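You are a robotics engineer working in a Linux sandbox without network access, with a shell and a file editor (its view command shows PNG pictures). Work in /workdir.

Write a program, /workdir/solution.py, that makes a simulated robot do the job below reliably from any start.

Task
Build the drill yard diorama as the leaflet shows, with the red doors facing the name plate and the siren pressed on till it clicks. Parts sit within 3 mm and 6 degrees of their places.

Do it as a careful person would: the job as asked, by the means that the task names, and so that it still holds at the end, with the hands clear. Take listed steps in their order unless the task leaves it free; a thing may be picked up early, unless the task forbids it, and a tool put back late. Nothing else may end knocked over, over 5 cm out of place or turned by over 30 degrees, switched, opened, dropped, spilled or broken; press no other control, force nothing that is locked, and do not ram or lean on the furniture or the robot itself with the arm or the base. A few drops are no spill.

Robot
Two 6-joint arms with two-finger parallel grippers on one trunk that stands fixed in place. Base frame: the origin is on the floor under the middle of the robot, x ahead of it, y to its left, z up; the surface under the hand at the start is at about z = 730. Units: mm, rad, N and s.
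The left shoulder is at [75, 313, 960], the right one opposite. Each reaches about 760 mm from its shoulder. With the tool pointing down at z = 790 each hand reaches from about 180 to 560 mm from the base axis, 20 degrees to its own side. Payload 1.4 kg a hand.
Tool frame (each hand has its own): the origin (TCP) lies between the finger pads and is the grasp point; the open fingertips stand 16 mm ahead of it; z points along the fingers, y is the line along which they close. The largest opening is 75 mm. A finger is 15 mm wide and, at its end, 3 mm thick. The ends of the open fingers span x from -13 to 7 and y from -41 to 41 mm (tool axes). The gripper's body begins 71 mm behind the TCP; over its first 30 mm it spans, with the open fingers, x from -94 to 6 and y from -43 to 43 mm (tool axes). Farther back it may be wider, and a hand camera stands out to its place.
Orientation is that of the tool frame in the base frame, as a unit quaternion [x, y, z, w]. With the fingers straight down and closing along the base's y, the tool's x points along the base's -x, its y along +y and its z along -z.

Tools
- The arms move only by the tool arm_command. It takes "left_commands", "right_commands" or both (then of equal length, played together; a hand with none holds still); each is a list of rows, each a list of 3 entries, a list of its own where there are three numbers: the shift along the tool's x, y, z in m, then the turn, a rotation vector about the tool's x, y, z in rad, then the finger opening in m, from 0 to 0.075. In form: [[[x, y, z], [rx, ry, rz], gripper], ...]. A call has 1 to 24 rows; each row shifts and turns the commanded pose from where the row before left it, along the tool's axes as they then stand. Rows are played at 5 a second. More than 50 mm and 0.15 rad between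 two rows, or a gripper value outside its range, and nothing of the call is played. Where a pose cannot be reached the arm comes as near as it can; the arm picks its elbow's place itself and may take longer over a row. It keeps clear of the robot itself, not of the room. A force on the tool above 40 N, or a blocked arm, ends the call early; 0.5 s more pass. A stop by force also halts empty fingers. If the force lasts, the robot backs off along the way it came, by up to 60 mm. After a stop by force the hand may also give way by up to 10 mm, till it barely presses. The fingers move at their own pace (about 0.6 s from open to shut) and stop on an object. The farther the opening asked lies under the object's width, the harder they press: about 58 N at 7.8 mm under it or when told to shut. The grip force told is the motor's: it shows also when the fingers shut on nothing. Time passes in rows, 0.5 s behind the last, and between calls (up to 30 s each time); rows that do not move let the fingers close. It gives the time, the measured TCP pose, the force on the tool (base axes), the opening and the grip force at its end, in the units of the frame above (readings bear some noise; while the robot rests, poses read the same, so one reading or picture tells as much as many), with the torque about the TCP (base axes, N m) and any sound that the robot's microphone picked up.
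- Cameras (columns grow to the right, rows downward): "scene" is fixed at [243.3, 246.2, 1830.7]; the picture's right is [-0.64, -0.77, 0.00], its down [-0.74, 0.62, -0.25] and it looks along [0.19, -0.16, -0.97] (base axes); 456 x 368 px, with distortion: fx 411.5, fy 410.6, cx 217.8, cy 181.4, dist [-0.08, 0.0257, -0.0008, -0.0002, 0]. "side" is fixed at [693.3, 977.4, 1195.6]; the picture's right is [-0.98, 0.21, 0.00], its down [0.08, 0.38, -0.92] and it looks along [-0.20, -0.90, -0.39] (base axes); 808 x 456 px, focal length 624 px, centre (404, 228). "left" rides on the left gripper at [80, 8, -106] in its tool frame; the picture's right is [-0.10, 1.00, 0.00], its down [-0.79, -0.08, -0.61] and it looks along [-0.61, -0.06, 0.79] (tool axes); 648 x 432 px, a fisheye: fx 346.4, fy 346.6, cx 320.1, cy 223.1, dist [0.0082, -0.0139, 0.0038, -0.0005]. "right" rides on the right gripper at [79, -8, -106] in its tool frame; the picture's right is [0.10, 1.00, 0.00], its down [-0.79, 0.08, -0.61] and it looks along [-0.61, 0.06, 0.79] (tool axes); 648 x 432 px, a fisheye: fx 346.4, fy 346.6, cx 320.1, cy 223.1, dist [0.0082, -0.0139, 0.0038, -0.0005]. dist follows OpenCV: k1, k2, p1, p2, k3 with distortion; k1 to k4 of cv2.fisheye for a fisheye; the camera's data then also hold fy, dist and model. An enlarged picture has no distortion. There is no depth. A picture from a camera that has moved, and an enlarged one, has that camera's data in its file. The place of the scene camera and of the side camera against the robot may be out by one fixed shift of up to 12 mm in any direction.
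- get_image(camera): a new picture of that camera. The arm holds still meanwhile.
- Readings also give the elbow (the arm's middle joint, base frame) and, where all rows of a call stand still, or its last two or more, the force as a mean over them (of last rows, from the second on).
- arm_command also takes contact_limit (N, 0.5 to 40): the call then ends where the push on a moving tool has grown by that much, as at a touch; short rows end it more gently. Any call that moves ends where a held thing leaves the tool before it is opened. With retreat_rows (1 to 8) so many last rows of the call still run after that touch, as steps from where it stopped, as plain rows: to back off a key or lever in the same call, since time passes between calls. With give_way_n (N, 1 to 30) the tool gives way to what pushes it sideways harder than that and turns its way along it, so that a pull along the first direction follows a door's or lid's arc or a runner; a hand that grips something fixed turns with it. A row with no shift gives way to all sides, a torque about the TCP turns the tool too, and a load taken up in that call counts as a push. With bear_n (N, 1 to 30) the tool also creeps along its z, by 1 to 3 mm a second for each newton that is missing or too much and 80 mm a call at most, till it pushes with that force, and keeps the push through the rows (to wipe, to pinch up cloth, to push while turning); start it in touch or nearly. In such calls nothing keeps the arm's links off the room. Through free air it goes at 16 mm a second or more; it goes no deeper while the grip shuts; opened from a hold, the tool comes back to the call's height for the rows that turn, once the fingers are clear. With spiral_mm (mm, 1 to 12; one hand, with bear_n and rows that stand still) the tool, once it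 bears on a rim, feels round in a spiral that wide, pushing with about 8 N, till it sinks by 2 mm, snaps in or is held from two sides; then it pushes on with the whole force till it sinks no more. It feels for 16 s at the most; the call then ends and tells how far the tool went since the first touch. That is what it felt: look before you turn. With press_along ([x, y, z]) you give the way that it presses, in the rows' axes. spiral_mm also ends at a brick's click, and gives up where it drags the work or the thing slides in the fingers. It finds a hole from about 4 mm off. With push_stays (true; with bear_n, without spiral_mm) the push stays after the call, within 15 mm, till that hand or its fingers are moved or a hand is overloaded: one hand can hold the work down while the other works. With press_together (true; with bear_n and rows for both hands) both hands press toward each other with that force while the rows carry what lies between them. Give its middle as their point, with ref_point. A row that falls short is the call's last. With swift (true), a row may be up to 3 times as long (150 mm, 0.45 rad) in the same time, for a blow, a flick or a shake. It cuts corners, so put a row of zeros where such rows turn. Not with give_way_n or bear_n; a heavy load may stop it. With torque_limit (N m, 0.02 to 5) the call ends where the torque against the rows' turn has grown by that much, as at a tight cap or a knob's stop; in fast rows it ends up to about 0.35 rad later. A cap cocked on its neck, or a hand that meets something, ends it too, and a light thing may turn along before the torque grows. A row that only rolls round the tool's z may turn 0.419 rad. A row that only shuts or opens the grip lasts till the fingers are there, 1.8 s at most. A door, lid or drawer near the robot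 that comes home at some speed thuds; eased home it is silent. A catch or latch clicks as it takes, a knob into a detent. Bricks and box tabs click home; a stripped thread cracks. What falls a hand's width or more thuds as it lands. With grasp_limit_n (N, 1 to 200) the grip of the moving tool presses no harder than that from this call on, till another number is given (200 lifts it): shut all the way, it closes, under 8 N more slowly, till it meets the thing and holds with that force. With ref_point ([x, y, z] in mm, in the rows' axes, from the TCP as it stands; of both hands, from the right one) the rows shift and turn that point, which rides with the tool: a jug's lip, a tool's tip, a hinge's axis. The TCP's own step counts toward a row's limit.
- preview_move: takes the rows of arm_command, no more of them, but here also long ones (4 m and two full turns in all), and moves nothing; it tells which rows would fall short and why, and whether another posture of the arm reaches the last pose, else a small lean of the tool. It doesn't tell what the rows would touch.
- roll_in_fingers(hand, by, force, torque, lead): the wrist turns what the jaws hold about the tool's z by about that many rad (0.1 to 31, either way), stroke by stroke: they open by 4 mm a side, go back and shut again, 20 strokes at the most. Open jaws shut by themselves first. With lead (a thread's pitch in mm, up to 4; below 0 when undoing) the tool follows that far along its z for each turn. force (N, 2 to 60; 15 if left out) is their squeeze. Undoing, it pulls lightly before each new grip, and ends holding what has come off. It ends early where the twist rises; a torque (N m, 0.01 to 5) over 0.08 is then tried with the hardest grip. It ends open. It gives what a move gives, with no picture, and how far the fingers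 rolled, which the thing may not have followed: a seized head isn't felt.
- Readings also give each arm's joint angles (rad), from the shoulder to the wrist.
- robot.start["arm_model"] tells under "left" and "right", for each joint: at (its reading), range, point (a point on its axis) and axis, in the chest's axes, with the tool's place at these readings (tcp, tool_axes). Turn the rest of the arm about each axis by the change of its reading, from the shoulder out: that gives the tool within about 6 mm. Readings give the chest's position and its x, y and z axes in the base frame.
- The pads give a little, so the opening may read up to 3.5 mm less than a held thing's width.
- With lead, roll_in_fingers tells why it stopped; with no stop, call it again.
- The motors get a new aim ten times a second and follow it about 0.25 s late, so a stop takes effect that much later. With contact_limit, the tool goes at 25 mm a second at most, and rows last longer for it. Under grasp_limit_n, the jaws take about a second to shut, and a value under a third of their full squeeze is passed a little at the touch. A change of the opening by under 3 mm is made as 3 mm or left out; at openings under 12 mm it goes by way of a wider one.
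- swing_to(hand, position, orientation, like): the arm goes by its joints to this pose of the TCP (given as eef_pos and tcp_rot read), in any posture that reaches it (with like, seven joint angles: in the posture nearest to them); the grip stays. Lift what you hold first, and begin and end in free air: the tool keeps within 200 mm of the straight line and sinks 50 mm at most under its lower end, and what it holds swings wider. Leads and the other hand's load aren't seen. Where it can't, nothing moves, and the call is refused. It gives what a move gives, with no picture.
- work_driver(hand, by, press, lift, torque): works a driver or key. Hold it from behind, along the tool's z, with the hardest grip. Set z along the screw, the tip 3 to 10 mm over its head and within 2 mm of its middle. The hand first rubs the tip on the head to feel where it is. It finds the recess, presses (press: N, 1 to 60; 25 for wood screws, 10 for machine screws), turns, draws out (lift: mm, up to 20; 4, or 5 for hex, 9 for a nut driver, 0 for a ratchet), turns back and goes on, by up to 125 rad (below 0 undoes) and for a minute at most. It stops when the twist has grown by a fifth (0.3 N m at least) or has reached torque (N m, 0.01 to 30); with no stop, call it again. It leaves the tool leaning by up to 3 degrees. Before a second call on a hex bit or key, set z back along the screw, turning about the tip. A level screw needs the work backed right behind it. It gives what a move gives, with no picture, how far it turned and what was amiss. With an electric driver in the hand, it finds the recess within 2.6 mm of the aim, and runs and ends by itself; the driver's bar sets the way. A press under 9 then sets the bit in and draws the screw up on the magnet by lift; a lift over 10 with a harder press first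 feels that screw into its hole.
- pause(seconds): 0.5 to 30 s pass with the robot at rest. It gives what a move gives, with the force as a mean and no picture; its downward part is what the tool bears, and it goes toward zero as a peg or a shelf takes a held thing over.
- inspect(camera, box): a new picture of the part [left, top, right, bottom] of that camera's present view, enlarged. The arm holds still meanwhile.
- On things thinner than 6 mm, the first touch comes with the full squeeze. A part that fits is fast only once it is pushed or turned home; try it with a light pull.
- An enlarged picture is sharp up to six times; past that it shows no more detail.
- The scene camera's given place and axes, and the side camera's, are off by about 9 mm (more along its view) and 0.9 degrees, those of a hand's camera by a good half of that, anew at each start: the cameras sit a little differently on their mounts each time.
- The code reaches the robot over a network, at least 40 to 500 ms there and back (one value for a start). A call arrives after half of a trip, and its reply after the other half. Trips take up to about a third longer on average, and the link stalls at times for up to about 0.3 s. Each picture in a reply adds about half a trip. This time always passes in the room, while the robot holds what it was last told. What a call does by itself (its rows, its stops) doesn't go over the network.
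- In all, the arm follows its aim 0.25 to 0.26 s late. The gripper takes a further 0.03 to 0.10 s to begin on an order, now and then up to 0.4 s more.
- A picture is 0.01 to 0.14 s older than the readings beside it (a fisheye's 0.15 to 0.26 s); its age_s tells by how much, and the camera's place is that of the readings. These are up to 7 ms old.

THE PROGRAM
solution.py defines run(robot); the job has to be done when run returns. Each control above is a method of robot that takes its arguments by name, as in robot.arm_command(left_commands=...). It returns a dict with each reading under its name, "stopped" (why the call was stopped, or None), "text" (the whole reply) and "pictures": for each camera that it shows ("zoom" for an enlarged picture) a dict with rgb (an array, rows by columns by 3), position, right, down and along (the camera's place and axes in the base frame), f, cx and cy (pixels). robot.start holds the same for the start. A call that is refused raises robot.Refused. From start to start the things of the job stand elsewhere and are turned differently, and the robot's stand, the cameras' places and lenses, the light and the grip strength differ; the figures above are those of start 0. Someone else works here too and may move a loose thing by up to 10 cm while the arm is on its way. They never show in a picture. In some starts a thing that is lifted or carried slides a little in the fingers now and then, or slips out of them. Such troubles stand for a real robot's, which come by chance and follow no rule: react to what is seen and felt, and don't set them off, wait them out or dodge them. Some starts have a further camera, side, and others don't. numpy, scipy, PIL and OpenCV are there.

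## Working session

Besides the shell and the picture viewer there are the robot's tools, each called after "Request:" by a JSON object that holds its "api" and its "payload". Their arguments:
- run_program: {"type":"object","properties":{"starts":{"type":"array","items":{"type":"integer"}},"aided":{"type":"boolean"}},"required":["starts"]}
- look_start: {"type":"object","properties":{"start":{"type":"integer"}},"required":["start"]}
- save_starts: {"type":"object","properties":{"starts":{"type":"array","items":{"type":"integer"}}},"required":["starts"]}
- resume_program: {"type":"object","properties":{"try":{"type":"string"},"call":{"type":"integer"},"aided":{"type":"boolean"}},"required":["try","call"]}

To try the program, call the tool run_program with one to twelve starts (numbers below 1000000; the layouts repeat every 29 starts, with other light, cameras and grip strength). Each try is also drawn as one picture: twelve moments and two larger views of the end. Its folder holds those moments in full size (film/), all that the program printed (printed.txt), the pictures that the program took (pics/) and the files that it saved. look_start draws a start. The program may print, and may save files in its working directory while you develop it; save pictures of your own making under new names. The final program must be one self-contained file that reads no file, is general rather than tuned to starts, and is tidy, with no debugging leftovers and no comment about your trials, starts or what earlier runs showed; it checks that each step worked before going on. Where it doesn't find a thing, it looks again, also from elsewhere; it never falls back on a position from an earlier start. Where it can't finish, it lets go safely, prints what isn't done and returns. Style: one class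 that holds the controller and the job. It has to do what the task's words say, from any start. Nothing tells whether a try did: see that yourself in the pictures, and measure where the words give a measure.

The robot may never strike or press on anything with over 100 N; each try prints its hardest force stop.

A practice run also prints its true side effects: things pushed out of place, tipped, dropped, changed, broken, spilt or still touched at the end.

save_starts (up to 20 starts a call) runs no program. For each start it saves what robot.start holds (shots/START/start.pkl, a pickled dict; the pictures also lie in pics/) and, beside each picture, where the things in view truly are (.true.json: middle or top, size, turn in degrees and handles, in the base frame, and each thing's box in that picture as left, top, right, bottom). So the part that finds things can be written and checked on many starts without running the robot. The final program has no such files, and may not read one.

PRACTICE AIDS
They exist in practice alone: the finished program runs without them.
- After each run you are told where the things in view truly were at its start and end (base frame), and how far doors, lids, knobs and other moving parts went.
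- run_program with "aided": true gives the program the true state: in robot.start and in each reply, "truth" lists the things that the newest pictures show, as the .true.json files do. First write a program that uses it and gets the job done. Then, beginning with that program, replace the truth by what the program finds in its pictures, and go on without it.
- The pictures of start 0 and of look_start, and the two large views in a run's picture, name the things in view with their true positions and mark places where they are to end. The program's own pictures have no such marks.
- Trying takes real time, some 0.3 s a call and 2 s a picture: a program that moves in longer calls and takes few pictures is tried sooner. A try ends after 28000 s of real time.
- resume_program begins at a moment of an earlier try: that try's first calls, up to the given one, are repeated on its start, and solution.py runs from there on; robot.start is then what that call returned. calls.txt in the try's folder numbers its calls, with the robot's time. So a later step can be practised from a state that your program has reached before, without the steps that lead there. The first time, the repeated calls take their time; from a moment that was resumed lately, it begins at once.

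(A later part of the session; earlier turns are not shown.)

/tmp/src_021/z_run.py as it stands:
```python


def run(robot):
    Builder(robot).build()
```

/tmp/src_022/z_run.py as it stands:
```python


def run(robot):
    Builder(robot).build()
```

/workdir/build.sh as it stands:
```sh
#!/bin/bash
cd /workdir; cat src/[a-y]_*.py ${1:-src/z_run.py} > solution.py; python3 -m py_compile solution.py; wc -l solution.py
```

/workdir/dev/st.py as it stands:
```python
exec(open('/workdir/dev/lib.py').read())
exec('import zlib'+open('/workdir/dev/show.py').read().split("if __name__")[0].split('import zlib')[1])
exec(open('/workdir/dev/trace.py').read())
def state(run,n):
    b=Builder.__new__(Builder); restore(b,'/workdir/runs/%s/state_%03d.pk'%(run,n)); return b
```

Request:
{"api": "run_program", "payload": {"starts": [120,124,125,128,130,133,134,135,138,139]}}

```text
start 120: the program ran to its end; ended at 757 s after 407 calls; force stops 0; side effects: none; picture: runs/023_start120/film.png
truly, at the start (base frame, mm): tower ground storey middle [343.0, 222.0, 768.0], turned -92.0 degrees; tower window storey middle [639.0, 161.0, 765.0], turned -114.0 degrees; tower window storey middle [609.0, 420.0, 768.0], turned 111.0 degrees; tower roof deck middle [380.0, 459.0, 754.0], turned 61.0 degrees; model pump house middle [482.0, -301.0, 763.0], turned 6.0 degrees; pump house roof middle [413.0, -99.0, 752.0], turned 58.0 degrees; model water butt middle [348.0, -208.0, 758.0], turned 165.0 degrees; model lantern post middle [492.0, -217.0, 787.0], turned -90.0 degrees; model lantern post middle [552.0, -217.0, 787.0], turned -90.0 degrees; model siren middle [285.0, -104.0, 740.0], turned -89.0 degrees; diorama base middle [462.0, 103.0, 750.0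], turned -90.0 degrees; diorama project board middle [462.0, 103.0, 739.0], turned -90.0 degrees
truly, at the end (base frame, mm): tower ground storey middle [486.0, 175.0, 782.0], turned -91.0 degrees; tower window storey middle [487.0, 175.0, 832.0], turned 179.0 degrees; tower window storey middle [486.0, 175.0, 882.0], turned 89.0 degrees; tower roof deck middle [486.0, 175.0, 918.0], turned 179.0 degrees; model pump house middle [488.0, 75.0, 781.0], turned -90.0 degrees; pump house roof middle [488.0, 74.0, 814.0], turned 90.0 degrees; model water butt middle [496.0, -1.0, 772.0], turned 90.0 degrees; model lantern post middle [416.0, 211.0, 792.0], turned -29.0 degrees; model lantern post middle [416.0, -5.0, 792.0], turned 149.0 degrees; model siren middle [486.0, 175.0, 936.0], turned -120.0 degrees
Setback: the siren is not to be seen in the fingers
The diorama is built.

start 124: the program ran to its end; ended at 537 s after 400 calls; force stops 0; side effects: none; picture: runs/023_start124/film.png
truly, at the start (base frame, mm): tower ground storey middle [333.0, 28.0, 768.0], turned 72.0 degrees; tower window storey middle [583.0, 344.0, 768.0], turned 89.0 degrees; tower window storey middle [435.0, 408.0, 765.0], turned 41.0 degrees; tower roof deck middle [333.0, 323.0, 754.0], turned -73.0 degrees; model pump house middle [616.0, -29.0, 767.0], turned -90.0 degrees; pump house roof middle [467.0, -212.0, 752.0], turned -90.0 degrees; model water butt middle [422.0, -408.0, 744.0], turned 6.0 degrees; model lantern post middle [492.0, -317.0, 787.0], turned -90.0 degrees; model lantern post middle [552.0, -317.0, 787.0], turned -90.0 degrees; model siren middle [323.0, -114.0, 748.0], turned 32.0 degrees; diorama base middle [462.0, 3.0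, 750.0], turned -90.0 degrees; diorama project board middle [462.0, 3.0, 739.0], turned -90.0 degrees
truly, at the end (base frame, mm): tower ground storey middle [486.0, 75.0, 782.0], turned -90.0 degrees; tower window storey middle [485.0, 75.0, 832.0], turned 0.0 degrees; tower window storey middle [485.0, 75.0, 882.0], turned 0.0 degrees; tower roof deck middle [485.0, 76.0, 918.0], turned 0.0 degrees; model pump house middle [488.0, -25.0, 781.0], turned -90.0 degrees; pump house roof middle [488.0, -25.0, 814.0], turned -90.0 degrees; model water butt middle [496.0, -101.0, 772.0], turned 31.0 degrees; model lantern post middle [416.0, 111.0, 792.0], turned -34.0 degrees; model lantern post middle [416.0, -105.0, 792.0], turned 134.0 degrees; model siren middle [485.0, 76.0, 936.0], turned 45.0 degrees; diorama base middle [462.0, 3.0, 750.0], turned -90.0 degrees; diorama project board middle [462.0, 3.0, 739.0], turned -90.0 degrees
The diorama is built.

start 125: the program ran to its end; ended at 1137 s after 727 calls; force stops 0; side effects: none; picture: runs/023_start125/film.png
truly, at the start (base frame, mm): tower ground storey middle [362.0, 303.0, 768.0], turned -90.0 degrees; tower window storey middle [541.0, 224.0, 768.0], turned 28.0 degrees; tower window storey middle [565.0, 109.0, 768.0], turned -10.0 degrees; tower roof deck middle [335.0, 474.0, 754.0], turned 55.0 degrees; model pump house middle [585.0, -197.0, 765.0], turned 7.0 degrees; pump house roof middle [248.0, -57.0, 752.0], turned 157.0 degrees; model water butt middle [346.0, -236.0, 758.0], turned -166.0 degrees; model lantern post middle [442.0, -217.0, 787.0], turned -90.0 degrees; model lantern post middle [502.0, -217.0, 787.0], turned -90.0 degrees; model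 siren middle [242.0, 24.0, 739.0], turned 49.0 degrees; diorama base middle [412.0, 103.0, 750.0], turned -90.0 degrees; diorama project board middle [412.0, 103.0, 739.0], turned -90.0 degrees
truly, at the end (base frame, mm): tower ground storey middle [435.0, 175.0, 782.0], turned -90.0 degrees; tower window storey middle [435.0, 174.0, 832.0], turned 0.0 degrees; tower window storey middle [436.0, 174.0, 882.0], turned 0.0 degrees; tower roof deck middle [435.0, 174.0, 918.0], turned 90.0 degrees; model pump house middle [438.0, 75.0, 781.0], turned -89.0 degrees; pump house roof middle [439.0, 75.0, 814.0], turned -89.0 degrees; model water butt middle [447.0, -1.0, 772.0], turned 76.0 degrees; model lantern post middle [365.0, 211.0, 792.0], turned 77.0 degrees; model lantern post middle [367.0, -6.0, 792.0], turned 134.0 degrees; model siren middle [435.0, 174.0, 936.0], turned -67.0 degrees
Setback: the left arm was stopped: stopped in row 5 (left hand): the held thing left the tool; the commanded pose is now the measured one
Setback: the fingers do not get round the window storey
Setback: the fingers do not get round the window storey
Setback: the fingers do not get round the window storey
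Setback: the lantern post does not go into its place
Setback: the lantern post does not go into its place
Setback: the lantern post does not go into its place
The diorama is built.

start 128: the program ran to its end; ended at 562 s after 445 calls; force stops 0; side effects: none; picture: runs/023_start128/film.png
truly, at the start (base frame, mm): tower ground storey middle [308.0, 255.0, 768.0], turned 89.0 degrees; tower window storey middle [543.0, 116.0, 768.0], turned -31.0 degrees; tower window storey middle [520.0, 421.0, 768.0], turned -169.0 degrees; tower roof deck middle [321.0, 370.0, 754.0], turned -59.0 degrees; model pump house middle [542.0, -79.0, 767.0], turned -85.0 degrees; pump house roof middle [243.0, -18.0, 751.0], turned 179.0 degrees; model water butt middle [328.0, -291.0, 758.0], turned -88.0 degrees; model lantern post middle [442.0, -267.0, 787.0], turned -90.0 degrees; model lantern post middle [502.0, -267.0, 787.0], turned -90.0 degrees; model siren middle [384.0, -171.0, 748.0], turned 28.0 degrees; diorama base middle [412.0, 53.0, 750.0], turned -90.0 degrees; diorama project board middle [412.0, 53.0, 739.0], turned -90.0 degrees
truly, at the end (base frame, mm): tower ground storey middle [436.0, 125.0, 782.0], turned -90.0 degrees; tower window storey middle [436.0, 125.0, 832.0], turned -91.0 degrees; tower window storey middle [436.0, 124.0, 882.0], turned 179.0 degrees; tower roof deck middle [436.0, 124.0, 918.0], turned 89.0 degrees; model pump house middle [438.0, 25.0, 781.0], turned -90.0 degrees; pump house roof middle [437.0, 25.0, 814.0], turned -90.0 degrees; model water butt middle [446.0, -51.0, 772.0], turned 152.0 degrees; model lantern post middle [366.0, 161.0, 792.0], turned -12.0 degrees; model lantern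 post middle [366.0, -55.0, 792.0], turned 149.0 degrees; model siren middle [436.0, 124.0, 936.0], turned -14.0 degrees; diorama base middle [412.0, 53.0, 750.0], turned -90.0 degrees
Setback: none of the storeys looks like a ground storey
Setback: the left arm was stopped: stopped in row 20 (left hand): the held thing left the tool; the commanded pose is now the measured one
Setback: the ground storey does not go into its place
The diorama is built.

start 130: the program ran to its end; ended at 556 s after 368 calls; force stops 0; side effects: none; picture: runs/023_start130/film.png
truly, at the start (base frame, mm): tower ground storey middle [318.0, 142.0, 768.0], turned 179.0 degrees; tower window storey middle [462.0, 320.0, 768.0], turned -90.0 degrees; tower window storey middle [613.0, 228.0, 768.0], turned -57.0 degrees; tower roof deck middle [348.0, 374.0, 754.0], turned -117.0 degrees; model pump house middle [608.0, 61.0, 767.0], turned 99.0 degrees; pump house roof middle [508.0, -139.0, 752.0], turned 174.0 degrees; model water butt middle [363.0, -193.0, 758.0], turned 114.0 degrees; model lantern post middle [492.0, -217.0, 787.0], turned -90.0 degrees; model lantern post middle [552.0, -217.0, 787.0], turned -90.0 degrees; model siren middle [323.0, 39.0, 748.0], turned -96.0 degrees; diorama base middle [462.0, 103.0, 750.0], turned -90.0 degrees; diorama project board middle [462.0, 103.0, 739.0], turned -90.0 degrees
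truly, at the end (base frame, mm): tower ground storey middle [486.0, 175.0, 782.0], turned -90.0 degrees; tower window storey middle [486.0, 174.0, 882.0], turned 0.0 degrees; tower window storey middle [486.0, 174.0, 832.0], turned -90.0 degrees; tower roof deck middle [486.0, 174.0, 918.0], turned -90.0 degrees; model pump house middle [488.0, 75.0, 781.0], turned -90.0 degrees; pump house roof middle [488.0, 74.0, 814.0], turned 90.0 degrees; model water butt middle [496.0, -1.0, 772.0], turned -9.0 degrees; model lantern post middle [416.0, 211.0, 792.0], turned -44.0 degrees; model lantern post middle [416.0, -5.0, 792.0], turned 148.0 degrees; model siren middle [486.0, 174.0, 936.0], turned -96.0 degrees
The diorama is built.

start 133: the program ran to its end; ended at 487 s after 372 calls; force stops 0; side effects: none; picture: runs/023_start133/film.png
truly, at the start (base frame, mm): tower ground storey middle [289.0, 266.0, 766.0], turned 55.0 degrees; tower window storey middle [619.0, 105.0, 768.0], turned 26.0 degrees; tower window storey middle [532.0, 306.0, 768.0], turned 75.0 degrees; tower roof deck middle [298.0, 54.0, 754.0], turned 99.0 degrees; model pump house middle [631.0, -201.0, 766.0], turned 113.0 degrees; pump house roof middle [469.0, -183.0, 752.0], turned -90.0 degrees; model water butt middle [359.0, -233.0, 758.0], turned 126.0 degrees; model lantern post middle [492.0, -267.0, 787.0], turned -90.0 degrees; model lantern post middle [552.0, -267.0, 787.0], turned -90.0 degrees; model siren middle [352.0, -168.0, 748.0], turned 26.0 degrees; diorama base middle [462.0, 53.0, 750.0], turned -90.0 degrees; diorama project board middle [462.0, 53.0, 739.0], turned -90.0 degrees
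truly, at the end (base frame, mm): tower ground storey middle [486.0, 125.0, 782.0], turned -90.0 degrees; tower window storey middle [486.0, 125.0, 832.0], turned 0.0 degrees; tower window storey middle [486.0, 125.0, 882.0], turned -1.0 degrees; tower roof deck middle [485.0, 125.0, 918.0], turned 179.0 degrees; model pump house middle [488.0, 25.0, 781.0], turned -90.0 degrees; pump house roof middle [489.0, 25.0, 814.0], turned -90.0 degrees; model water butt middle [497.0, -51.0, 772.0], turned 66.0 degrees; model lantern post middle [416.0, 161.0, 792.0], turned -90.0 degrees; model lantern post middle [416.0, -55.0, 792.0], turned 150.0 degrees; model siren middle [485.0, 125.0, 936.0], turned 101.0 degrees
Setback: the window storey is not where it was
The diorama is built.

start 134: the program ran to its end; ended at 497 s after 371 calls; force stops 0; side effects: none; picture: runs/023_start134/film.png
truly, at the start (base frame, mm): tower ground storey middle [257.0, 306.0, 768.0], turned 35.0 degrees; tower window storey middle [547.0, 138.0, 768.0], turned -63.0 degrees; tower window storey middle [494.0, 458.0, 768.0], turned -50.0 degrees; tower roof deck middle [352.0, 474.0, 754.0], turned 101.0 degrees; model pump house middle [608.0, -171.0, 763.0], turned -155.0 degrees; pump house roof middle [417.0, -112.0, 752.0], turned -90.0 degrees; model water butt middle [289.0, -222.0, 758.0], turned 88.0 degrees; model lantern post middle [442.0, -217.0, 787.0], turned -90.0 degrees; model lantern post middle [502.0, -217.0, 787.0], turned -90.0 degrees; model siren middle [264.0, 21.0, 748.0], turned -63.0 degrees; diorama base middle [412.0, 103.0, 750.0], turned -90.0 degrees; diorama project board middle [412.0, 103.0, 739.0], turned -90.0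 degrees
truly, at the end (base frame, mm): tower ground storey middle [436.0, 175.0, 782.0], turned -90.0 degrees; tower window storey middle [436.0, 175.0, 832.0], turned -90.0 degrees; tower window storey middle [436.0, 175.0, 882.0], turned 0.0 degrees; tower roof deck middle [436.0, 175.0, 918.0], turned 90.0 degrees; model pump house middle [438.0, 75.0, 781.0], turned -90.0 degrees; pump house roof middle [438.0, 75.0, 814.0], turned -90.0 degrees; model water butt middle [446.0, -1.0, 772.0], turned -154.0 degrees; model lantern post middle [366.0, 211.0, 792.0], turned -164.0 degrees; model lantern post middle [366.0, -5.0, 793.0], turned -53.0 degrees; model siren middle [436.0, 175.0, 936.0], turned -48.0 degrees; diorama base middle [412.0, 103.0, 750.0], turned -90.0 degrees
The diorama is built.

start 135: the program ran to its end; ended at 576 s after 390 calls; force stops 0; side effects: none; picture: runs/023_start135/film.png
truly, at the start (base frame, mm): tower ground storey middle [276.0, 106.0, 768.0], turned 87.0 degrees; tower window storey middle [550.0, 117.0, 768.0], turned -64.0 degrees; tower window storey middle [568.0, 317.0, 768.0], turned 15.0 degrees; tower roof deck middle [324.0, 344.0, 754.0], turned 93.0 degrees; model pump house middle [496.0, -349.0, 764.0], turned -100.0 degrees; pump house roof middle [444.0, -186.0, 752.0], turned -176.0 degrees; model water butt middle [269.0, -277.0, 758.0], turned 32.0 degrees; model lantern post middle [442.0, -267.0, 787.0], turned -90.0 degrees; model lantern post middle [502.0, -267.0, 787.0], turned -90.0 degrees; model siren middle [280.0, -80.0, 748.0], turned 136.0 degrees; diorama base middle [412.0, 53.0, 750.0], turned -90.0 degrees; diorama project board middle [412.0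, 53.0, 739.0], turned -90.0 degrees
truly, at the end (base frame, mm): tower ground storey middle [436.0, 125.0, 782.0], turned -90.0 degrees; tower window storey middle [436.0, 124.0, 832.0], turned -90.0 degrees; tower window storey middle [436.0, 124.0, 882.0], turned 90.0 degrees; tower roof deck middle [436.0, 124.0, 918.0], turned -180.0 degrees; model pump house middle [438.0, 25.0, 781.0], turned -90.0 degrees; pump house roof middle [438.0, 24.0, 814.0], turned -90.0 degrees; model water butt middle [446.0, -51.0, 772.0], turned 104.0 degrees; model lantern post middle [366.0, 161.0, 792.0], turned -46.0 degrees; model lantern post middle [366.0, -55.0, 793.0], turned -49.0 degrees; model siren middle [436.0, 124.0, 936.0], turned 150.0 degrees; diorama base middle [412.0, 53.0, 750.0], turned -90.0 degrees; diorama project board middle [412.0, 53.0, 739.0], turned -90.0 degrees
Setback: the right arm was stopped: stopped in row 5 (right hand): the held thing left the tool; the commanded pose is now the measured one
Setback: the roof is not where it was
The diorama is built.

start 138: the program ran to its end; ended at 497 s after 305 calls; force stops 0; side effects: none; picture: runs/023_start138/film.png
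truly, at the start (base frame, mm): tower ground storey middle [268.0, 178.0, 768.0], turned -94.0 degrees; tower window storey middle [536.0, -21.0, 768.0], turned -153.0 degrees; tower window storey middle [537.0, 129.0, 768.0], turned 155.0 degrees; tower roof deck middle [253.0, 26.0, 754.0], turned 62.0 degrees; model pump house middle [556.0, -183.0, 767.0], turned -92.0 degrees; pump house roof middle [417.0, -212.0, 752.0], turned -90.0 degrees; model water butt middle [355.0, -266.0, 758.0], turned 115.0 degrees; model lantern post middle [442.0, -317.0, 787.0], turned -90.0 degrees; model lantern post middle [502.0, -317.0, 787.0], turned -90.0 degrees; model siren middle [312.0, -121.0, 748.0], turned -37.0 degrees; diorama base middle [412.0, 3.0, 750.0], turned -90.0 degrees; diorama project board middle [412.0, 3.0, 739.0], turned -90.0 degrees; diorama leaflet middle [736.0, 44.0, 863.0], turned -85.0 degrees
truly, at the end (base frame, mm): tower ground storey middle [436.0, 75.0, 782.0], turned -90.0 degrees; tower window storey middle [435.0, 75.0, 832.0], turned -90.0 degrees; tower window storey middle [435.0, 74.0, 882.0], turned 180.0 degrees; tower roof deck middle [435.0, 74.0, 918.0], turned 90.0 degrees; model pump house middle [438.0, -25.0, 781.0], turned -90.0 degrees; pump house roof middle [437.0, -26.0, 814.0], turned -90.0 degrees; model water butt middle [446.0, -101.0, 772.0], turned 87.0 degrees; model lantern post middle [366.0, 111.0, 792.0], turned -178.0 degrees; model lantern post middle [366.0, -105.0, 792.0], turned 118.0 degrees; model siren middle [435.0, 74.0, 936.0], turned 7.0 degrees; diorama base middle [412.0, 3.0, 750.0], turned -90.0 degrees; diorama project board middle [412.0, 3.0, 739.0], turned -90.0 degrees
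Setback: the storey is not where it was
Setback: the left arm has no free way
The diorama is built.

start 139: the program ran to its end; ended at 697 s after 470 calls; force stops 0; side effects: none; picture: runs/023_start139/film.png
truly, at the start (base frame, mm): tower ground storey middle [281.0, 180.0, 768.0], turned -93.0 degrees; tower window storey middle [521.0, 287.0, 768.0], turned 156.0 degrees; tower window storey middle [475.0, 397.0, 768.0], turned 23.0 degrees; tower roof deck middle [274.0, 347.0, 754.0], turned -113.0 degrees; model pump house middle [544.0, -178.0, 767.0], turned -157.0 degrees; pump house roof middle [337.0, -138.0, 752.0], turned 159.0 degrees; model water butt middle [310.0, -245.0, 758.0], turned -81.0 degrees; model lantern post middle [442.0, -267.0, 787.0], turned -90.0 degrees; model lantern post middle [502.0, -267.0, 787.0], turned -90.0 degrees; model siren middle [253.0, -121.0, 748.0], turned 166.0 degrees; diorama base middle [412.0, 53.0, 750.0], turned -90.0 degrees; diorama project board middle [412.0, 53.0, 739.0], turned -90.0 degrees
truly, at the end (base frame, mm): tower ground storey middle [436.0, 125.0, 782.0], turned -90.0 degrees; tower window storey middle [436.0, 125.0, 832.0], turned -1.0 degrees; tower window storey middle [436.0, 124.0, 882.0], turned 89.0 degrees; tower roof deck middle [436.0, 124.0, 918.0], turned -91.0 degrees; model pump house middle [438.0, 25.0, 781.0], turned -90.0 degrees; pump house roof middle [438.0, 26.0, 814.0], turned 90.0 degrees; model water butt middle [446.0, -51.0, 772.0], turned -155.0 degrees; model lantern post middle [366.0, 161.0, 792.0], turned -165.0 degrees; model lantern post middle [366.0, -55.0, 792.0], turned 147.0 degrees; model siren middle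 [436.0, 124.0, 936.0], turned -132.0 degrees; diorama base middle [412.0, 53.0, 750.0], turned -90.0 degrees; diorama project board middle [412.0, 53.0, 739.0], turned -90.0 degrees
Setback: the left arm was stopped: stopped in row 7 (left hand): the held thing left the tool; the commanded pose is now the measured one
Setback: the storey is not where it was
Setback: the left arm was stopped: stopped in row 5 (left hand): the held thing left the tool; the commanded pose is now the measured one
Setback: the lantern post does not go into its place
Setback: the right arm was stopped: stopped in row 16 (right hand): the held thing left the tool; the commanded pose is now the measured one
The diorama is built.
```

```bash
cd /workdir; cat dev/final.py; python3 dev/final.py runs/023_start*; ls runs/023_start125 runs/023_start125/film
```

```text
"""final.py RUN... : last true offsets of the parts from their places in the base's frame"""
exec(open('/workdir/dev/st.py').read())
for run in sys.argv[1:]:
    last={}; hist=[]
    for n,b in stream(run):
        name,k,r=pickle.loads(zlib.decompress(b))
        seen={}
        for t in r.get('truth',[]) or []: seen.setdefault(t['name'],[]).append(t)
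        for a,v in seen.items():
            if len(v)>=len(last.get(a,[])): last[a]=v
    B=np.array(last['diorama base'][0]['centre'])[:2]; o=''
    for a in ('tower ground storey','tower window storey','tower roof deck','model siren'):
        for t in sorted(last[a],key=lambda t:t['centre'][2]): d=np.array(t['centre'])[:2]-B-(24,72); o+=' (%.1f,%.1f)'%tuple(d)
    print(run[-12:],o,'%.2f'%norm(d),'z',t['centre'][2],[p['centre'][2] for p in last['model lantern post']],[p['tilt'] for p in last['model lantern post']])
runs/023_start125:
calls.txt
film
film.png
pics
printed.txt
solution.py

runs/023_start125/film:
00_0s.png
01_43s.png
02_80s.png
03_127s.png
04_196s.png
05_273s.png
06_383s.png
07_537s.png
08_742s.png
09_869s.png
10_1018s.png
11_1137s.pngTraceback (most recent call last):
  File "/workdir/dev/final.py", line 5, in <module>
    for n,b in stream(run):
               ~~~~~~^^^^^
  File "<string>", line 3, in stream
FileNotFoundError: [Errno 2] No such file or directory: 'runs/023_start120/log.pk'
```

View /workdir/runs/023_start125/film.png

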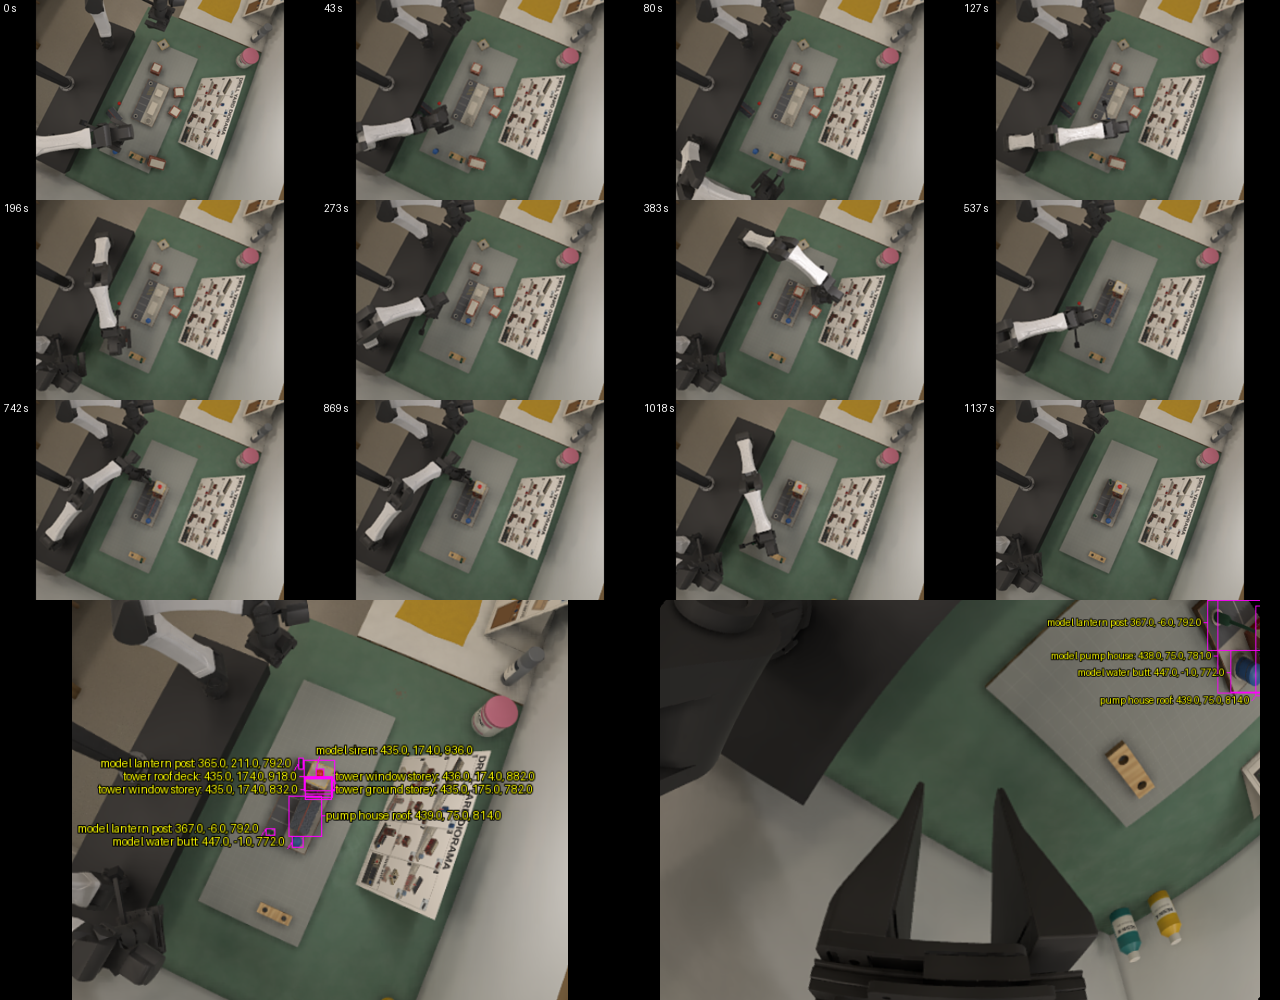

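```bash
cd /workdir; cp solution.py /workdir/dev/good_023.py; cp -r src /tmp/src_023; cat dev/opt.py; cat dev/tail_dev.py; cat dev/trace.py; cat dev/ov.sh; cat dev/st.py; df -h /workdir | tail -1; du -sh runs
```

```text
sim=1100; real=5400; most=8; upto=99


def run(robot):
    import sys, time, traceback; sys.path.insert(0,'/workdir/dev')
    import rec
    exec(open('/workdir/dev/trace.py').read(),globals())
    import os; opt={'start':int(os.getcwd().split('start')[-1])}; exec(open('/workdir/dev/opt.py').read(),globals(),opt)
    t0=time.time(); c0=time.process_time(); r=rec.Rec(robot,opt.get('sim',1200),opt.get('real',4000)); B,say=traced(r); b=B(r); b._most=opt.get('most',99); b._upto=opt.get('upto',99)
    try:
        if 'setup' in opt: opt['setup'](b)
        b.build()
    except BaseException: say(traceback.format_exc()); print(traceback.format_exc().strip().split('\n')[-1])
    print('done',sum(bool(s.part) for s in b.steps),'real %d cpu %d sim %d'%(time.time()-t0,time.process_time()-c0,r.time))
"""Development tracer: exec'd in the solution's namespace."""
import time as _t, traceback as _tb, pickle as _pk
_NAMES={'tower ground storey':'ground storey','tower window storey':'window storey','tower roof deck':'roof deck','model pump house':'pump house','pump house roof':'roof','model water butt':'water butt','model lantern post':'lantern post','model siren':'siren','diorama base':'base'}
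def traced(robot,out='trace.txt'):
    np.set_printoptions(precision=1,suppress=True,linewidth=200)
    F=open(out,'w'); D=[0]
    def say(*a): print('%3d %5.0f'%(robot.n,robot.time),' '*D[0],*a,file=F,flush=True)
    def nm(a):
        if isinstance(a,Bag): return a.name if hasattr(a,'name') else a.sort.name if getattr(a,'sort',None) else ''
        return ''
    class Traced(Builder):
        pass
    def wrap(name,after=None):
        f=getattr(Builder,name)
        def g(s,*a,**k):
            say(name,*[nm(x) for x in a]); D[0]+=1
            try: r=f(s,*a,**k)
            except Exception as e:
                if D[0]==1: say('!!',repr(e),*([_tb.format_exc()] if type(e) is not RuntimeError else []))
                raise
            finally: D[0]-=1
            if after: after(s,r,*a)
            return r
        setattr(Traced,name,g)
    for n in 'seek_base set_down survey seek shove walk_round pick put aim lower press release withdraw review overview lose reconsider'.split(): wrap(n)
    def tilt(T): return np.arccos(np.clip(-T[2,2],-1,1))/DEG
    wrap('plan_shove',lambda s,r,part,step: say('  ->',r[0].name,r[2].contact,r[2].way,r[2].length,'tilt %.0f'%tilt(r[1][1]),'to',at(r[2].place,part.sort.middle)))
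    wrap('plan_pick',lambda s,r,part,step,_: r and say('  ->',r[0].name,'at',s.where(part)[:3,3],'pinch',at(r[1],PINCH),'tilt %.0f'%tilt(s.where(part)@r[1]),'askew'*(not np.allclose(r[1],r[2]))))
    wrap('plan_put',lambda s,r,arm,step: r and say('  ->',r.bearer.sort.name,s.over(r,0)[:3,3],'tilt %.0f'%tilt(s.over(r,0)@inv(arm.load.T))))
    mis0=globals().get('_mis0') or misfit; globals()['_mis0']=mis0
    def mis1(sort,T,seat):
        r=mis0(sort,T,seat)
        if r[0]<30: say('  misfit',twist_between(seat,T)[:3],'%.1fd'%r[2])
        return r
    globals()['misfit']=mis1
    fits=[]; fit0=globals().get('_fit0') or fit; globals()['_fit0']=fit0
    def fit1(*a,**k):
        r=fit0(*a,**k); fits.append(r); return r
    globals()['fit']=fit1
    line=[]
    def take_in(s,view,camera,node,*a):
        g=Builder.take_in(s,view,camera,node,*a); r=fits[-1]; del fits[:]
        if r.edges>=12 and (node.parent is camera.parent or not g or norm(r.twist[:3])>1.5 or node is s.base or any(node is x for x in s._subj)):
            line.append('%s%s %.2f/%.0f %.1fmm %.1fd'%('' if g else 'NO ',nm(node)[:6],r.match,r.edges,norm(r.twist[:3]),norm(r.twist[3:])/DEG))
        return g
    Traced.take_in=take_in; Traced._subj=()
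    def study(s,view,camera,*subj):
        s._subj=subj; s._view=view; del line[:]; r=Builder.study(s,view,camera,*subj); say('see',camera.name,'; '.join(line))
        _pk.dump((robot.n,view.T,view.f,view.c,[(t.sort.name,s.where(t)) for t in s.things()],camera.parent and (s.where(camera.parent),camera.parent.width)),S); S.flush()
        return r
    Traced.study=study; S=open(out+'.pk','wb')
    def nudge(s,arm,now,goal,*a):
        r=Builder.nudge(s,arm,now,goal,*a); t=twist_between(now,goal)
        say('  miss',t[:3],t[3:]/DEG,'%.1f'%r[1],'step',(r[0]*1000).round().astype(int)); return r
    Traced.nudge=nudge
    def grip(s,arm,o,**k): Builder.grip(s,arm,o,**k); say('grip',o,'->',arm.width)
    Traced.grip=grip
    def send(s,arm,c,**k):
        Builder.send(s,arm,c,**k); snd=[l for l in robot.last['text'].split('\n') if 'heard' in l or 'reach' in l or 'short' in l]
        if snd or norm(arm.force)>5: say('  F',arm.force,s.where(arm)[:3,3],*snd)
    Traced.send=send
    def see_load(s,arm,*a):
        p=arm.load
        try: Builder.see_load(s,arm,*a)
        finally:
            if arm.load:
                say('  load %.2f'%p.score,at(p.T,p.sort.middle),'axis',(p.T[:3,2]*100).round().astype(int),'anchor',at(arm.hold,p.sort.middle))
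                c=arm.camera; v=s._view; _pk.dump((robot.n,s.where(c),v.f,v.c,[(t.sort.name,s.where(t)) for t in s.things()],(s.where(arm),arm.width)),S); S.flush()
    Traced.see_load=see_load
    def attempt(s,*a):
        r=Builder.attempt(s,*a); s._bad=getattr(s,'_bad',0)+(not r)
        if s._bad>getattr(s,'_most',99): raise robot.Cap('setbacks')
        return r
    Traced.attempt=attempt
    def search(s,*a):
        was=[p.known for p in s.parts]; Builder.search(s,*a)
        new=[(p.sort.name,at(s.where(p),p.sort.middle).round().astype(int).tolist(),round(float(s.where(p)[2,2]),2)) for p,w in zip(s.parts,was) if p.known and not w]
        if new: say('found',*new)
    Traced.search=search
    def seated(s,part,step):
        r=Builder.seated(s,part,step)
        if r: say('SEATED',part.sort.name)
        return r
    kinds={id(v):k for k,v in globals().items() if isinstance(v,Bag)}
    class P(_pk.Pickler):
        def persistent_id(self,o): return kinds.get(id(o))
    def advance(s,step):
        if sum(bool(x.part) for x in s.steps)>=getattr(s,'_upto',99): raise robot.Cap('upto')
        st={k:v for k,v in s.__dict__.items() if k!='robot' and k[0]!='_' and not callable(v)}; P(open('state_%03d.pk'%robot.n,'wb')).dump(st)
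        return Builder.advance(s,step)
    Traced.advance=advance
    Traced.seated=seated
    return Traced,say
def restore(b,path):
    class U(_pk.Unpickler):
        def persistent_load(self,k): return globals()[k]
    b.__dict__.update(U(open(path,'rb')).load())
#!/bin/bash
# ov.sh RUN : one-line overview of a trace
grep -E "^ *[0-9]+ +[0-9]+ +(pick|put|seek|walk|review|SEATED|shove|lose|found|lower|press|!!)" /workdir/runs/$1/trace.txt | awk '{s=$3; if(s=="!!"){s="!!"; for(i=5;i<=10;i++) s=s" "$i} else if(s=="lower"){printf "L "; next} else if(s=="put"){printf "put%s ",$1; next} else if (s=="SEATED"){printf "OK@%s | ",$2; next} else s=s" "$4; printf "%s:%s ", $1,s}'; echo
exec(open('/workdir/dev/lib.py').read())
exec('import zlib'+open('/workdir/dev/show.py').read().split("if __name__")[0].split('import zlib')[1])
exec(open('/workdir/dev/trace.py').read())
def state(run,n):
    b=Builder.__new__(Builder); restore(b,'/workdir/runs/%s/state_%03d.pk'%(run,n)); return b
/dev/vda        252G   13G   70G  15% /
11G	runs
```

```bash
cd /workdir; echo 'sim=1400; real=5400; most=10; upto=99' > dev/opt.py; ./build.sh dev/tail_dev.py
```

```text
1994 solution.py
```

Request:
{"api": "run_program", "payload": {"starts": [125,139,128,120], "aided": true}}

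```text
start 125: the program ran to its end; ended at 656 s after 371 calls; force stops 0; side effects: none; picture: runs/024_start125/film.png
truly, at the start (base frame, mm): tower ground storey middle [362.0, 303.0, 768.0], turned -90.0 degrees; tower window storey middle [541.0, 224.0, 768.0], turned 28.0 degrees; tower window storey middle [565.0, 109.0, 768.0], turned -10.0 degrees; tower roof deck middle [335.0, 474.0, 754.0], turned 55.0 degrees; model pump house middle [585.0, -197.0, 765.0], turned 7.0 degrees; pump house roof middle [248.0, -57.0, 752.0], turned 157.0 degrees; model water butt middle [346.0, -236.0, 758.0], turned -166.0 degrees; model lantern post middle [442.0, -217.0, 787.0], turned -90.0 degrees; model lantern post middle [502.0, -217.0, 787.0], turned -90.0 degrees; model siren middle [242.0, 24.0, 739.0], turned 49.0 degrees; diorama base middle [412.0, 103.0, 750.0], turned -90.0 degrees; diorama project board middle [412.0, 103.0, 739.0], turned -90.0 degrees
truly, at the end (base frame, mm): tower ground storey middle [436.0, 175.0, 782.0], turned -90.0 degrees; tower window storey middle [436.0, 175.0, 832.0], turned 0.0 degrees; tower window storey middle [437.0, 174.0, 882.0], turned 0.0 degrees; tower roof deck middle [436.0, 174.0, 918.0], turned 90.0 degrees; model pump house middle [438.0, 75.0, 781.0], turned -90.0 degrees; pump house roof middle [438.0, 75.0, 814.0], turned -91.0 degrees; model water butt middle [446.0, 0.0, 772.0], turned 74.0 degrees; model lantern post middle [366.0, 212.0, 792.0], turned -29.0 degrees; model lantern post middle [366.0, -5.0, 792.0], turned 134.0 degrees; model siren middle [436.0, 174.0, 936.0], turned 81.0 degrees
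Setback: the siren is hard to get at
The diorama is built.
done 10 real 2041 cpu 116 sim 656

start 139: the program ran to its end; ended at 461 s after 291 calls; force stops 0; side effects: none; picture: runs/024_start139/film.png
truly, at the start (base frame, mm): tower ground storey middle [281.0, 180.0, 768.0], turned -93.0 degrees; tower window storey middle [521.0, 287.0, 768.0], turned 156.0 degrees; tower window storey middle [475.0, 397.0, 768.0], turned 23.0 degrees; tower roof deck middle [274.0, 347.0, 754.0], turned -113.0 degrees; model pump house middle [544.0, -178.0, 767.0], turned -157.0 degrees; pump house roof middle [337.0, -138.0, 752.0], turned 159.0 degrees; model water butt middle [310.0, -245.0, 758.0], turned -81.0 degrees; model lantern post middle [442.0, -267.0, 787.0], turned -90.0 degrees; model lantern post middle [502.0, -267.0, 787.0], turned -90.0 degrees; model siren middle [253.0, -121.0, 748.0], turned 166.0 degrees; diorama base middle [412.0, 53.0, 750.0], turned -90.0 degrees; diorama project board middle [412.0, 53.0, 739.0], turned -90.0 degrees
truly, at the end (base frame, mm): tower ground storey middle [436.0, 125.0, 782.0], turned -90.0 degrees; tower window storey middle [436.0, 124.0, 832.0], turned 0.0 degrees; tower window storey middle [437.0, 125.0, 882.0], turned 90.0 degrees; tower roof deck middle [437.0, 124.0, 918.0], turned -90.0 degrees; model pump house middle [438.0, 25.0, 781.0], turned -90.0 degrees; pump house roof middle [438.0, 25.0, 814.0], turned 90.0 degrees; model water butt middle [446.0, -51.0, 772.0], turned -95.0 degrees; model lantern post middle [366.0, 161.0, 792.0], turned -165.0 degrees; model lantern post middle [366.0, -55.0, 792.0], turned 133.0 degrees; model siren middle [437.0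, 124.0, 936.0], turned -92.0 degrees; diorama base middle [412.0, 53.0, 750.0], turned -90.0 degrees; diorama project board middle [412.0, 53.0, 739.0], turned -90.0 degrees
The diorama is built.
done 10 real 1356 cpu 63 sim 461

start 128: the program ran to its end; ended at 457 s after 343 calls; force stops 0; side effects: none; picture: runs/024_start128/film.png
truly, at the start (base frame, mm): tower ground storey middle [308.0, 255.0, 768.0], turned 89.0 degrees; tower window storey middle [543.0, 116.0, 768.0], turned -31.0 degrees; tower window storey middle [520.0, 421.0, 768.0], turned -169.0 degrees; tower roof deck middle [321.0, 370.0, 754.0], turned -59.0 degrees; model pump house middle [542.0, -79.0, 767.0], turned -85.0 degrees; pump house roof middle [243.0, -18.0, 751.0], turned 179.0 degrees; model water butt middle [328.0, -291.0, 758.0], turned -88.0 degrees; model lantern post middle [442.0, -267.0, 787.0], turned -90.0 degrees; model lantern post middle [502.0, -267.0, 787.0], turned -90.0 degrees; model siren middle [384.0, -171.0, 748.0], turned 28.0 degrees; diorama base middle [412.0, 53.0, 750.0], turned -90.0 degrees; diorama project board middle [412.0, 53.0, 739.0], turned -90.0 degrees
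truly, at the end (base frame, mm): tower ground storey middle [436.0, 125.0, 782.0], turned -90.0 degrees; tower window storey middle [437.0, 124.0, 832.0], turned -90.0 degrees; tower window storey middle [437.0, 124.0, 882.0], turned -90.0 degrees; tower roof deck middle [437.0, 124.0, 918.0], turned 0.0 degrees; model pump house middle [438.0, 25.0, 781.0], turned -90.0 degrees; pump house roof middle [438.0, 24.0, 814.0], turned -90.0 degrees; model water butt middle [446.0, -51.0, 772.0], turned -43.0 degrees; model lantern post middle [366.0, 161.0, 792.0], turned -14.0 degrees; model lantern post middle [366.0, -55.0, 792.0], turned 135.0 degrees; model siren middle [437.0, 124.0, 936.0], turned -14.0 degrees; diorama base middle [412.0, 53.0, 750.0], turned -90.0 degrees
Setback: none of the storeys looks like a ground storey
The diorama is built.
done 10 real 1405 cpu 77 sim 456

start 120: the program ran to its end; ended at 742 s after 407 calls; force stops 0; side effects: none; picture: runs/024_start120/film.png
truly, at the start (base frame, mm): tower ground storey middle [343.0, 222.0, 768.0], turned -92.0 degrees; tower window storey middle [639.0, 161.0, 765.0], turned -114.0 degrees; tower window storey middle [609.0, 420.0, 768.0], turned 111.0 degrees; tower roof deck middle [380.0, 459.0, 754.0], turned 61.0 degrees; model pump house middle [482.0, -301.0, 763.0], turned 6.0 degrees; pump house roof middle [413.0, -99.0, 752.0], turned 58.0 degrees; model water butt middle [348.0, -208.0, 758.0], turned 165.0 degrees; model lantern post middle [492.0, -217.0, 787.0], turned -90.0 degrees; model lantern post middle [552.0, -217.0, 787.0], turned -90.0 degrees; model siren middle [285.0, -104.0, 740.0], turned -89.0 degrees; diorama base middle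 [462.0, 103.0, 750.0], turned -90.0 degrees; diorama project board middle [462.0, 103.0, 739.0], turned -90.0 degrees
truly, at the end (base frame, mm): tower ground storey middle [486.0, 175.0, 782.0], turned -91.0 degrees; tower window storey middle [486.0, 175.0, 832.0], turned 179.0 degrees; tower window storey middle [485.0, 174.0, 882.0], turned 89.0 degrees; tower roof deck middle [485.0, 174.0, 918.0], turned 179.0 degrees; model pump house middle [488.0, 75.0, 781.0], turned -90.0 degrees; pump house roof middle [487.0, 75.0, 814.0], turned 90.0 degrees; model water butt middle [496.0, -1.0, 772.0], turned 88.0 degrees; model lantern post middle [416.0, 211.0, 792.0], turned -29.0 degrees; model lantern post middle [416.0, -5.0, 792.0], turned 147.0 degrees; model siren middle [485.0, 174.0, 936.0], turned 117.0 degrees
The diorama is built.
done 10 real 2404 cpu 147 sim 741
```

```bash
cd /workdir; for s in 125 139 128 120; do dev/ov.sh 024_start$s; done; ls runs/023_start125/pics | wc -l; ls runs/023_start125/pics | tail -5; sed -n 440,470p runs/023_start125/calls.txt | cut -c1-200
```

```text
0:seek_base  11:found ('water 24:pick water put33 L OK@86 | 53:pick pump put62 L 74:pick pump put83 L OK@178 | 95:pick roof put103 L OK@215 | 117:walk_round storey 119:pick ground put126 L OK@254 | 140:pick window put148 L OK@289 | 162:pick window put172 L L L OK@356 | 208:pick roof put216 L OK@393 | 230:pick siren 243:!! siren is hard to get at') 244:pick siren 244:shove siren 253:pick siren put262 L 286:press left OK@528 | 300:pick lantern put314 L OK@589 | 334:pick lantern put344 L OK@635 | 361:review  OK@648 | OK@648 | OK@648 | OK@648 | OK@648 | 
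0:seek_base  11:found ('water 25:pick water put35 L OK@84 | 52:pick pump put60 L OK@118 | 74:pick roof put84 L OK@160 | 98:walk_round storey 100:pick ground put108 L OK@195 | 122:pick window put129 L OK@228 | 142:pick window put150 L OK@260 | 162:pick roof put169 L OK@293 | 185:pick siren put194 L 206:press left OK@339 | 217:pick lantern put227 L OK@389 | 248:pick lantern put258 L OK@440 | 281:review  OK@453 | OK@453 | OK@453 | OK@453 | OK@453 | 
0:seek_base  11:found ('water 26:pick water put35 L OK@74 | 55:pick pump put64 L OK@107 | 80:pick roof put89 L L OK@149 | 112:walk_round storey 114:walk_round storey 117:walk_round storey 120:pick ground put128 L OK@203 | 141:pick window put148 L OK@229 | 162:pick window put170 L OK@255 | 182:pick roof put190 L L OK@294 | 216:pick siren put229 L 244:press left OK@340 | 255:pick lantern put266 L OK@392 | 301:pick lantern put313 L OK@438 | 333:review  OK@450 | OK@450 | OK@450 | OK@450 | OK@450 | 
0:seek_base  11:found ('water 25:pick water put35 L OK@101 | 58:pick pump put67 L 77:pick pump put85 L OK@191 | 103:pick roof put113 L OK@238 | 129:pick ground put137 L L L L OK@309 | 179:pick window put188 L OK@356 | 208:pick window put215 L OK@389 | 227:pick roof put235 L OK@426 | 248:pick siren put259 L 273:pick siren put283 L 302:press left OK@591 | 318:pick lantern put328 L OK@647 | 351:pick lantern put362 L OK@719 | 397:review  OK@732 | OK@732 | OK@732 | OK@732 | OK@732 | 
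760
777_zoom.png
778_zoom.json
778_zoom.png
779_zoom.json
779_zoom.png
440 762.2 s arm_command
441 762.5 s get_image
442 763.4 s inspect
443 766.1 s arm_command
444 766.4 s get_image
445 767.3 s inspect
446 769.3 s arm_command
447 769.6 s get_image
448 770.6 s inspect
449 772.5 s arm_command
450 772.8 s get_image
451 773.7 s inspect
452 775.6 s arm_command
453 775.9 s get_image
454 776.9 s inspect
455 779.2 s arm_command
456 779.5 s get_image
457 780.4 s inspect
458 783.1 s arm_command
459 783.4 s get_image
460 784.3 s inspect
461 786.2 s arm_command
462 788.1 s arm_command
463 788.4 s get_image
464 789.4 s inspect
465 791.6 s arm_command
466 791.9 s get_image
467 792.9 s inspect
468 795.0 s arm_command
469 795.3 s get_image
470 796.2 s inspect
```

```bash
cd /workdir; python3 - <<'E'
import glob,cv2,numpy as np
fs=sorted(glob.glob('runs/023_start125/pics/*_zoom.png'))
print([f[-12:-9] for f in fs])
sel=[f for f in fs if 440<=int(f[-12:-9])<=700]
sel=sel[::max(1,len(sel)//20)][:20]
ims=[]
for f in sel:
    im=cv2.imread(f); im=cv2.resize(im,(384,300)); cv2.putText(im,f[-12:-9],(5,20),0,0.7,(0,255,255),2); ims.append(im)
while len(ims)%4: ims.append(ims[0]*0)
cv2.imwrite('/tmp/s.png',np.vstack([np.hstack(ims[i:i+4]) for i in range(0,len(ims),4)]))
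E
```

```text
['004', '006', '007', '008', '009', '010', '011', '037', '038', '039', '040', '041', '042', '062', '069', '073', '076', '079', '083', '086', '092', '328', '336', '341', '344', '347', '352', '357', '365', '368', '371', '374', '377', '380', '396', '412', '416', '419', '422', '425', '428', '431', '435', '438', '441', '444', '447', '450', '453', '456', '459', '462', '465', '469', '472', '475', '478', '481', '484', '487', '490', '493', '496', '499', '502', '506', '510', '513', '516', '519', '522', '525', '528', '531', '534', '537', '540', '544', '547', '550', '553', '556', '559', '562', '565', '568', '571', '574', '577', '580', '584', '587', '590', '593', '596', '599', '602', '605', '610', '613', '616', '620', '623', '626', '629', '632', '635', '638', '641', '644', '647', '650', '653', '656', '659', '662', '666', '669', '672', '675', '678', '681', '702', '706', '709', '712', '715', '718', '721', '737', '741', '744', '747', '750', '753', '756', '759', '762', '765', '775', '776', '777', '778', '779']
```

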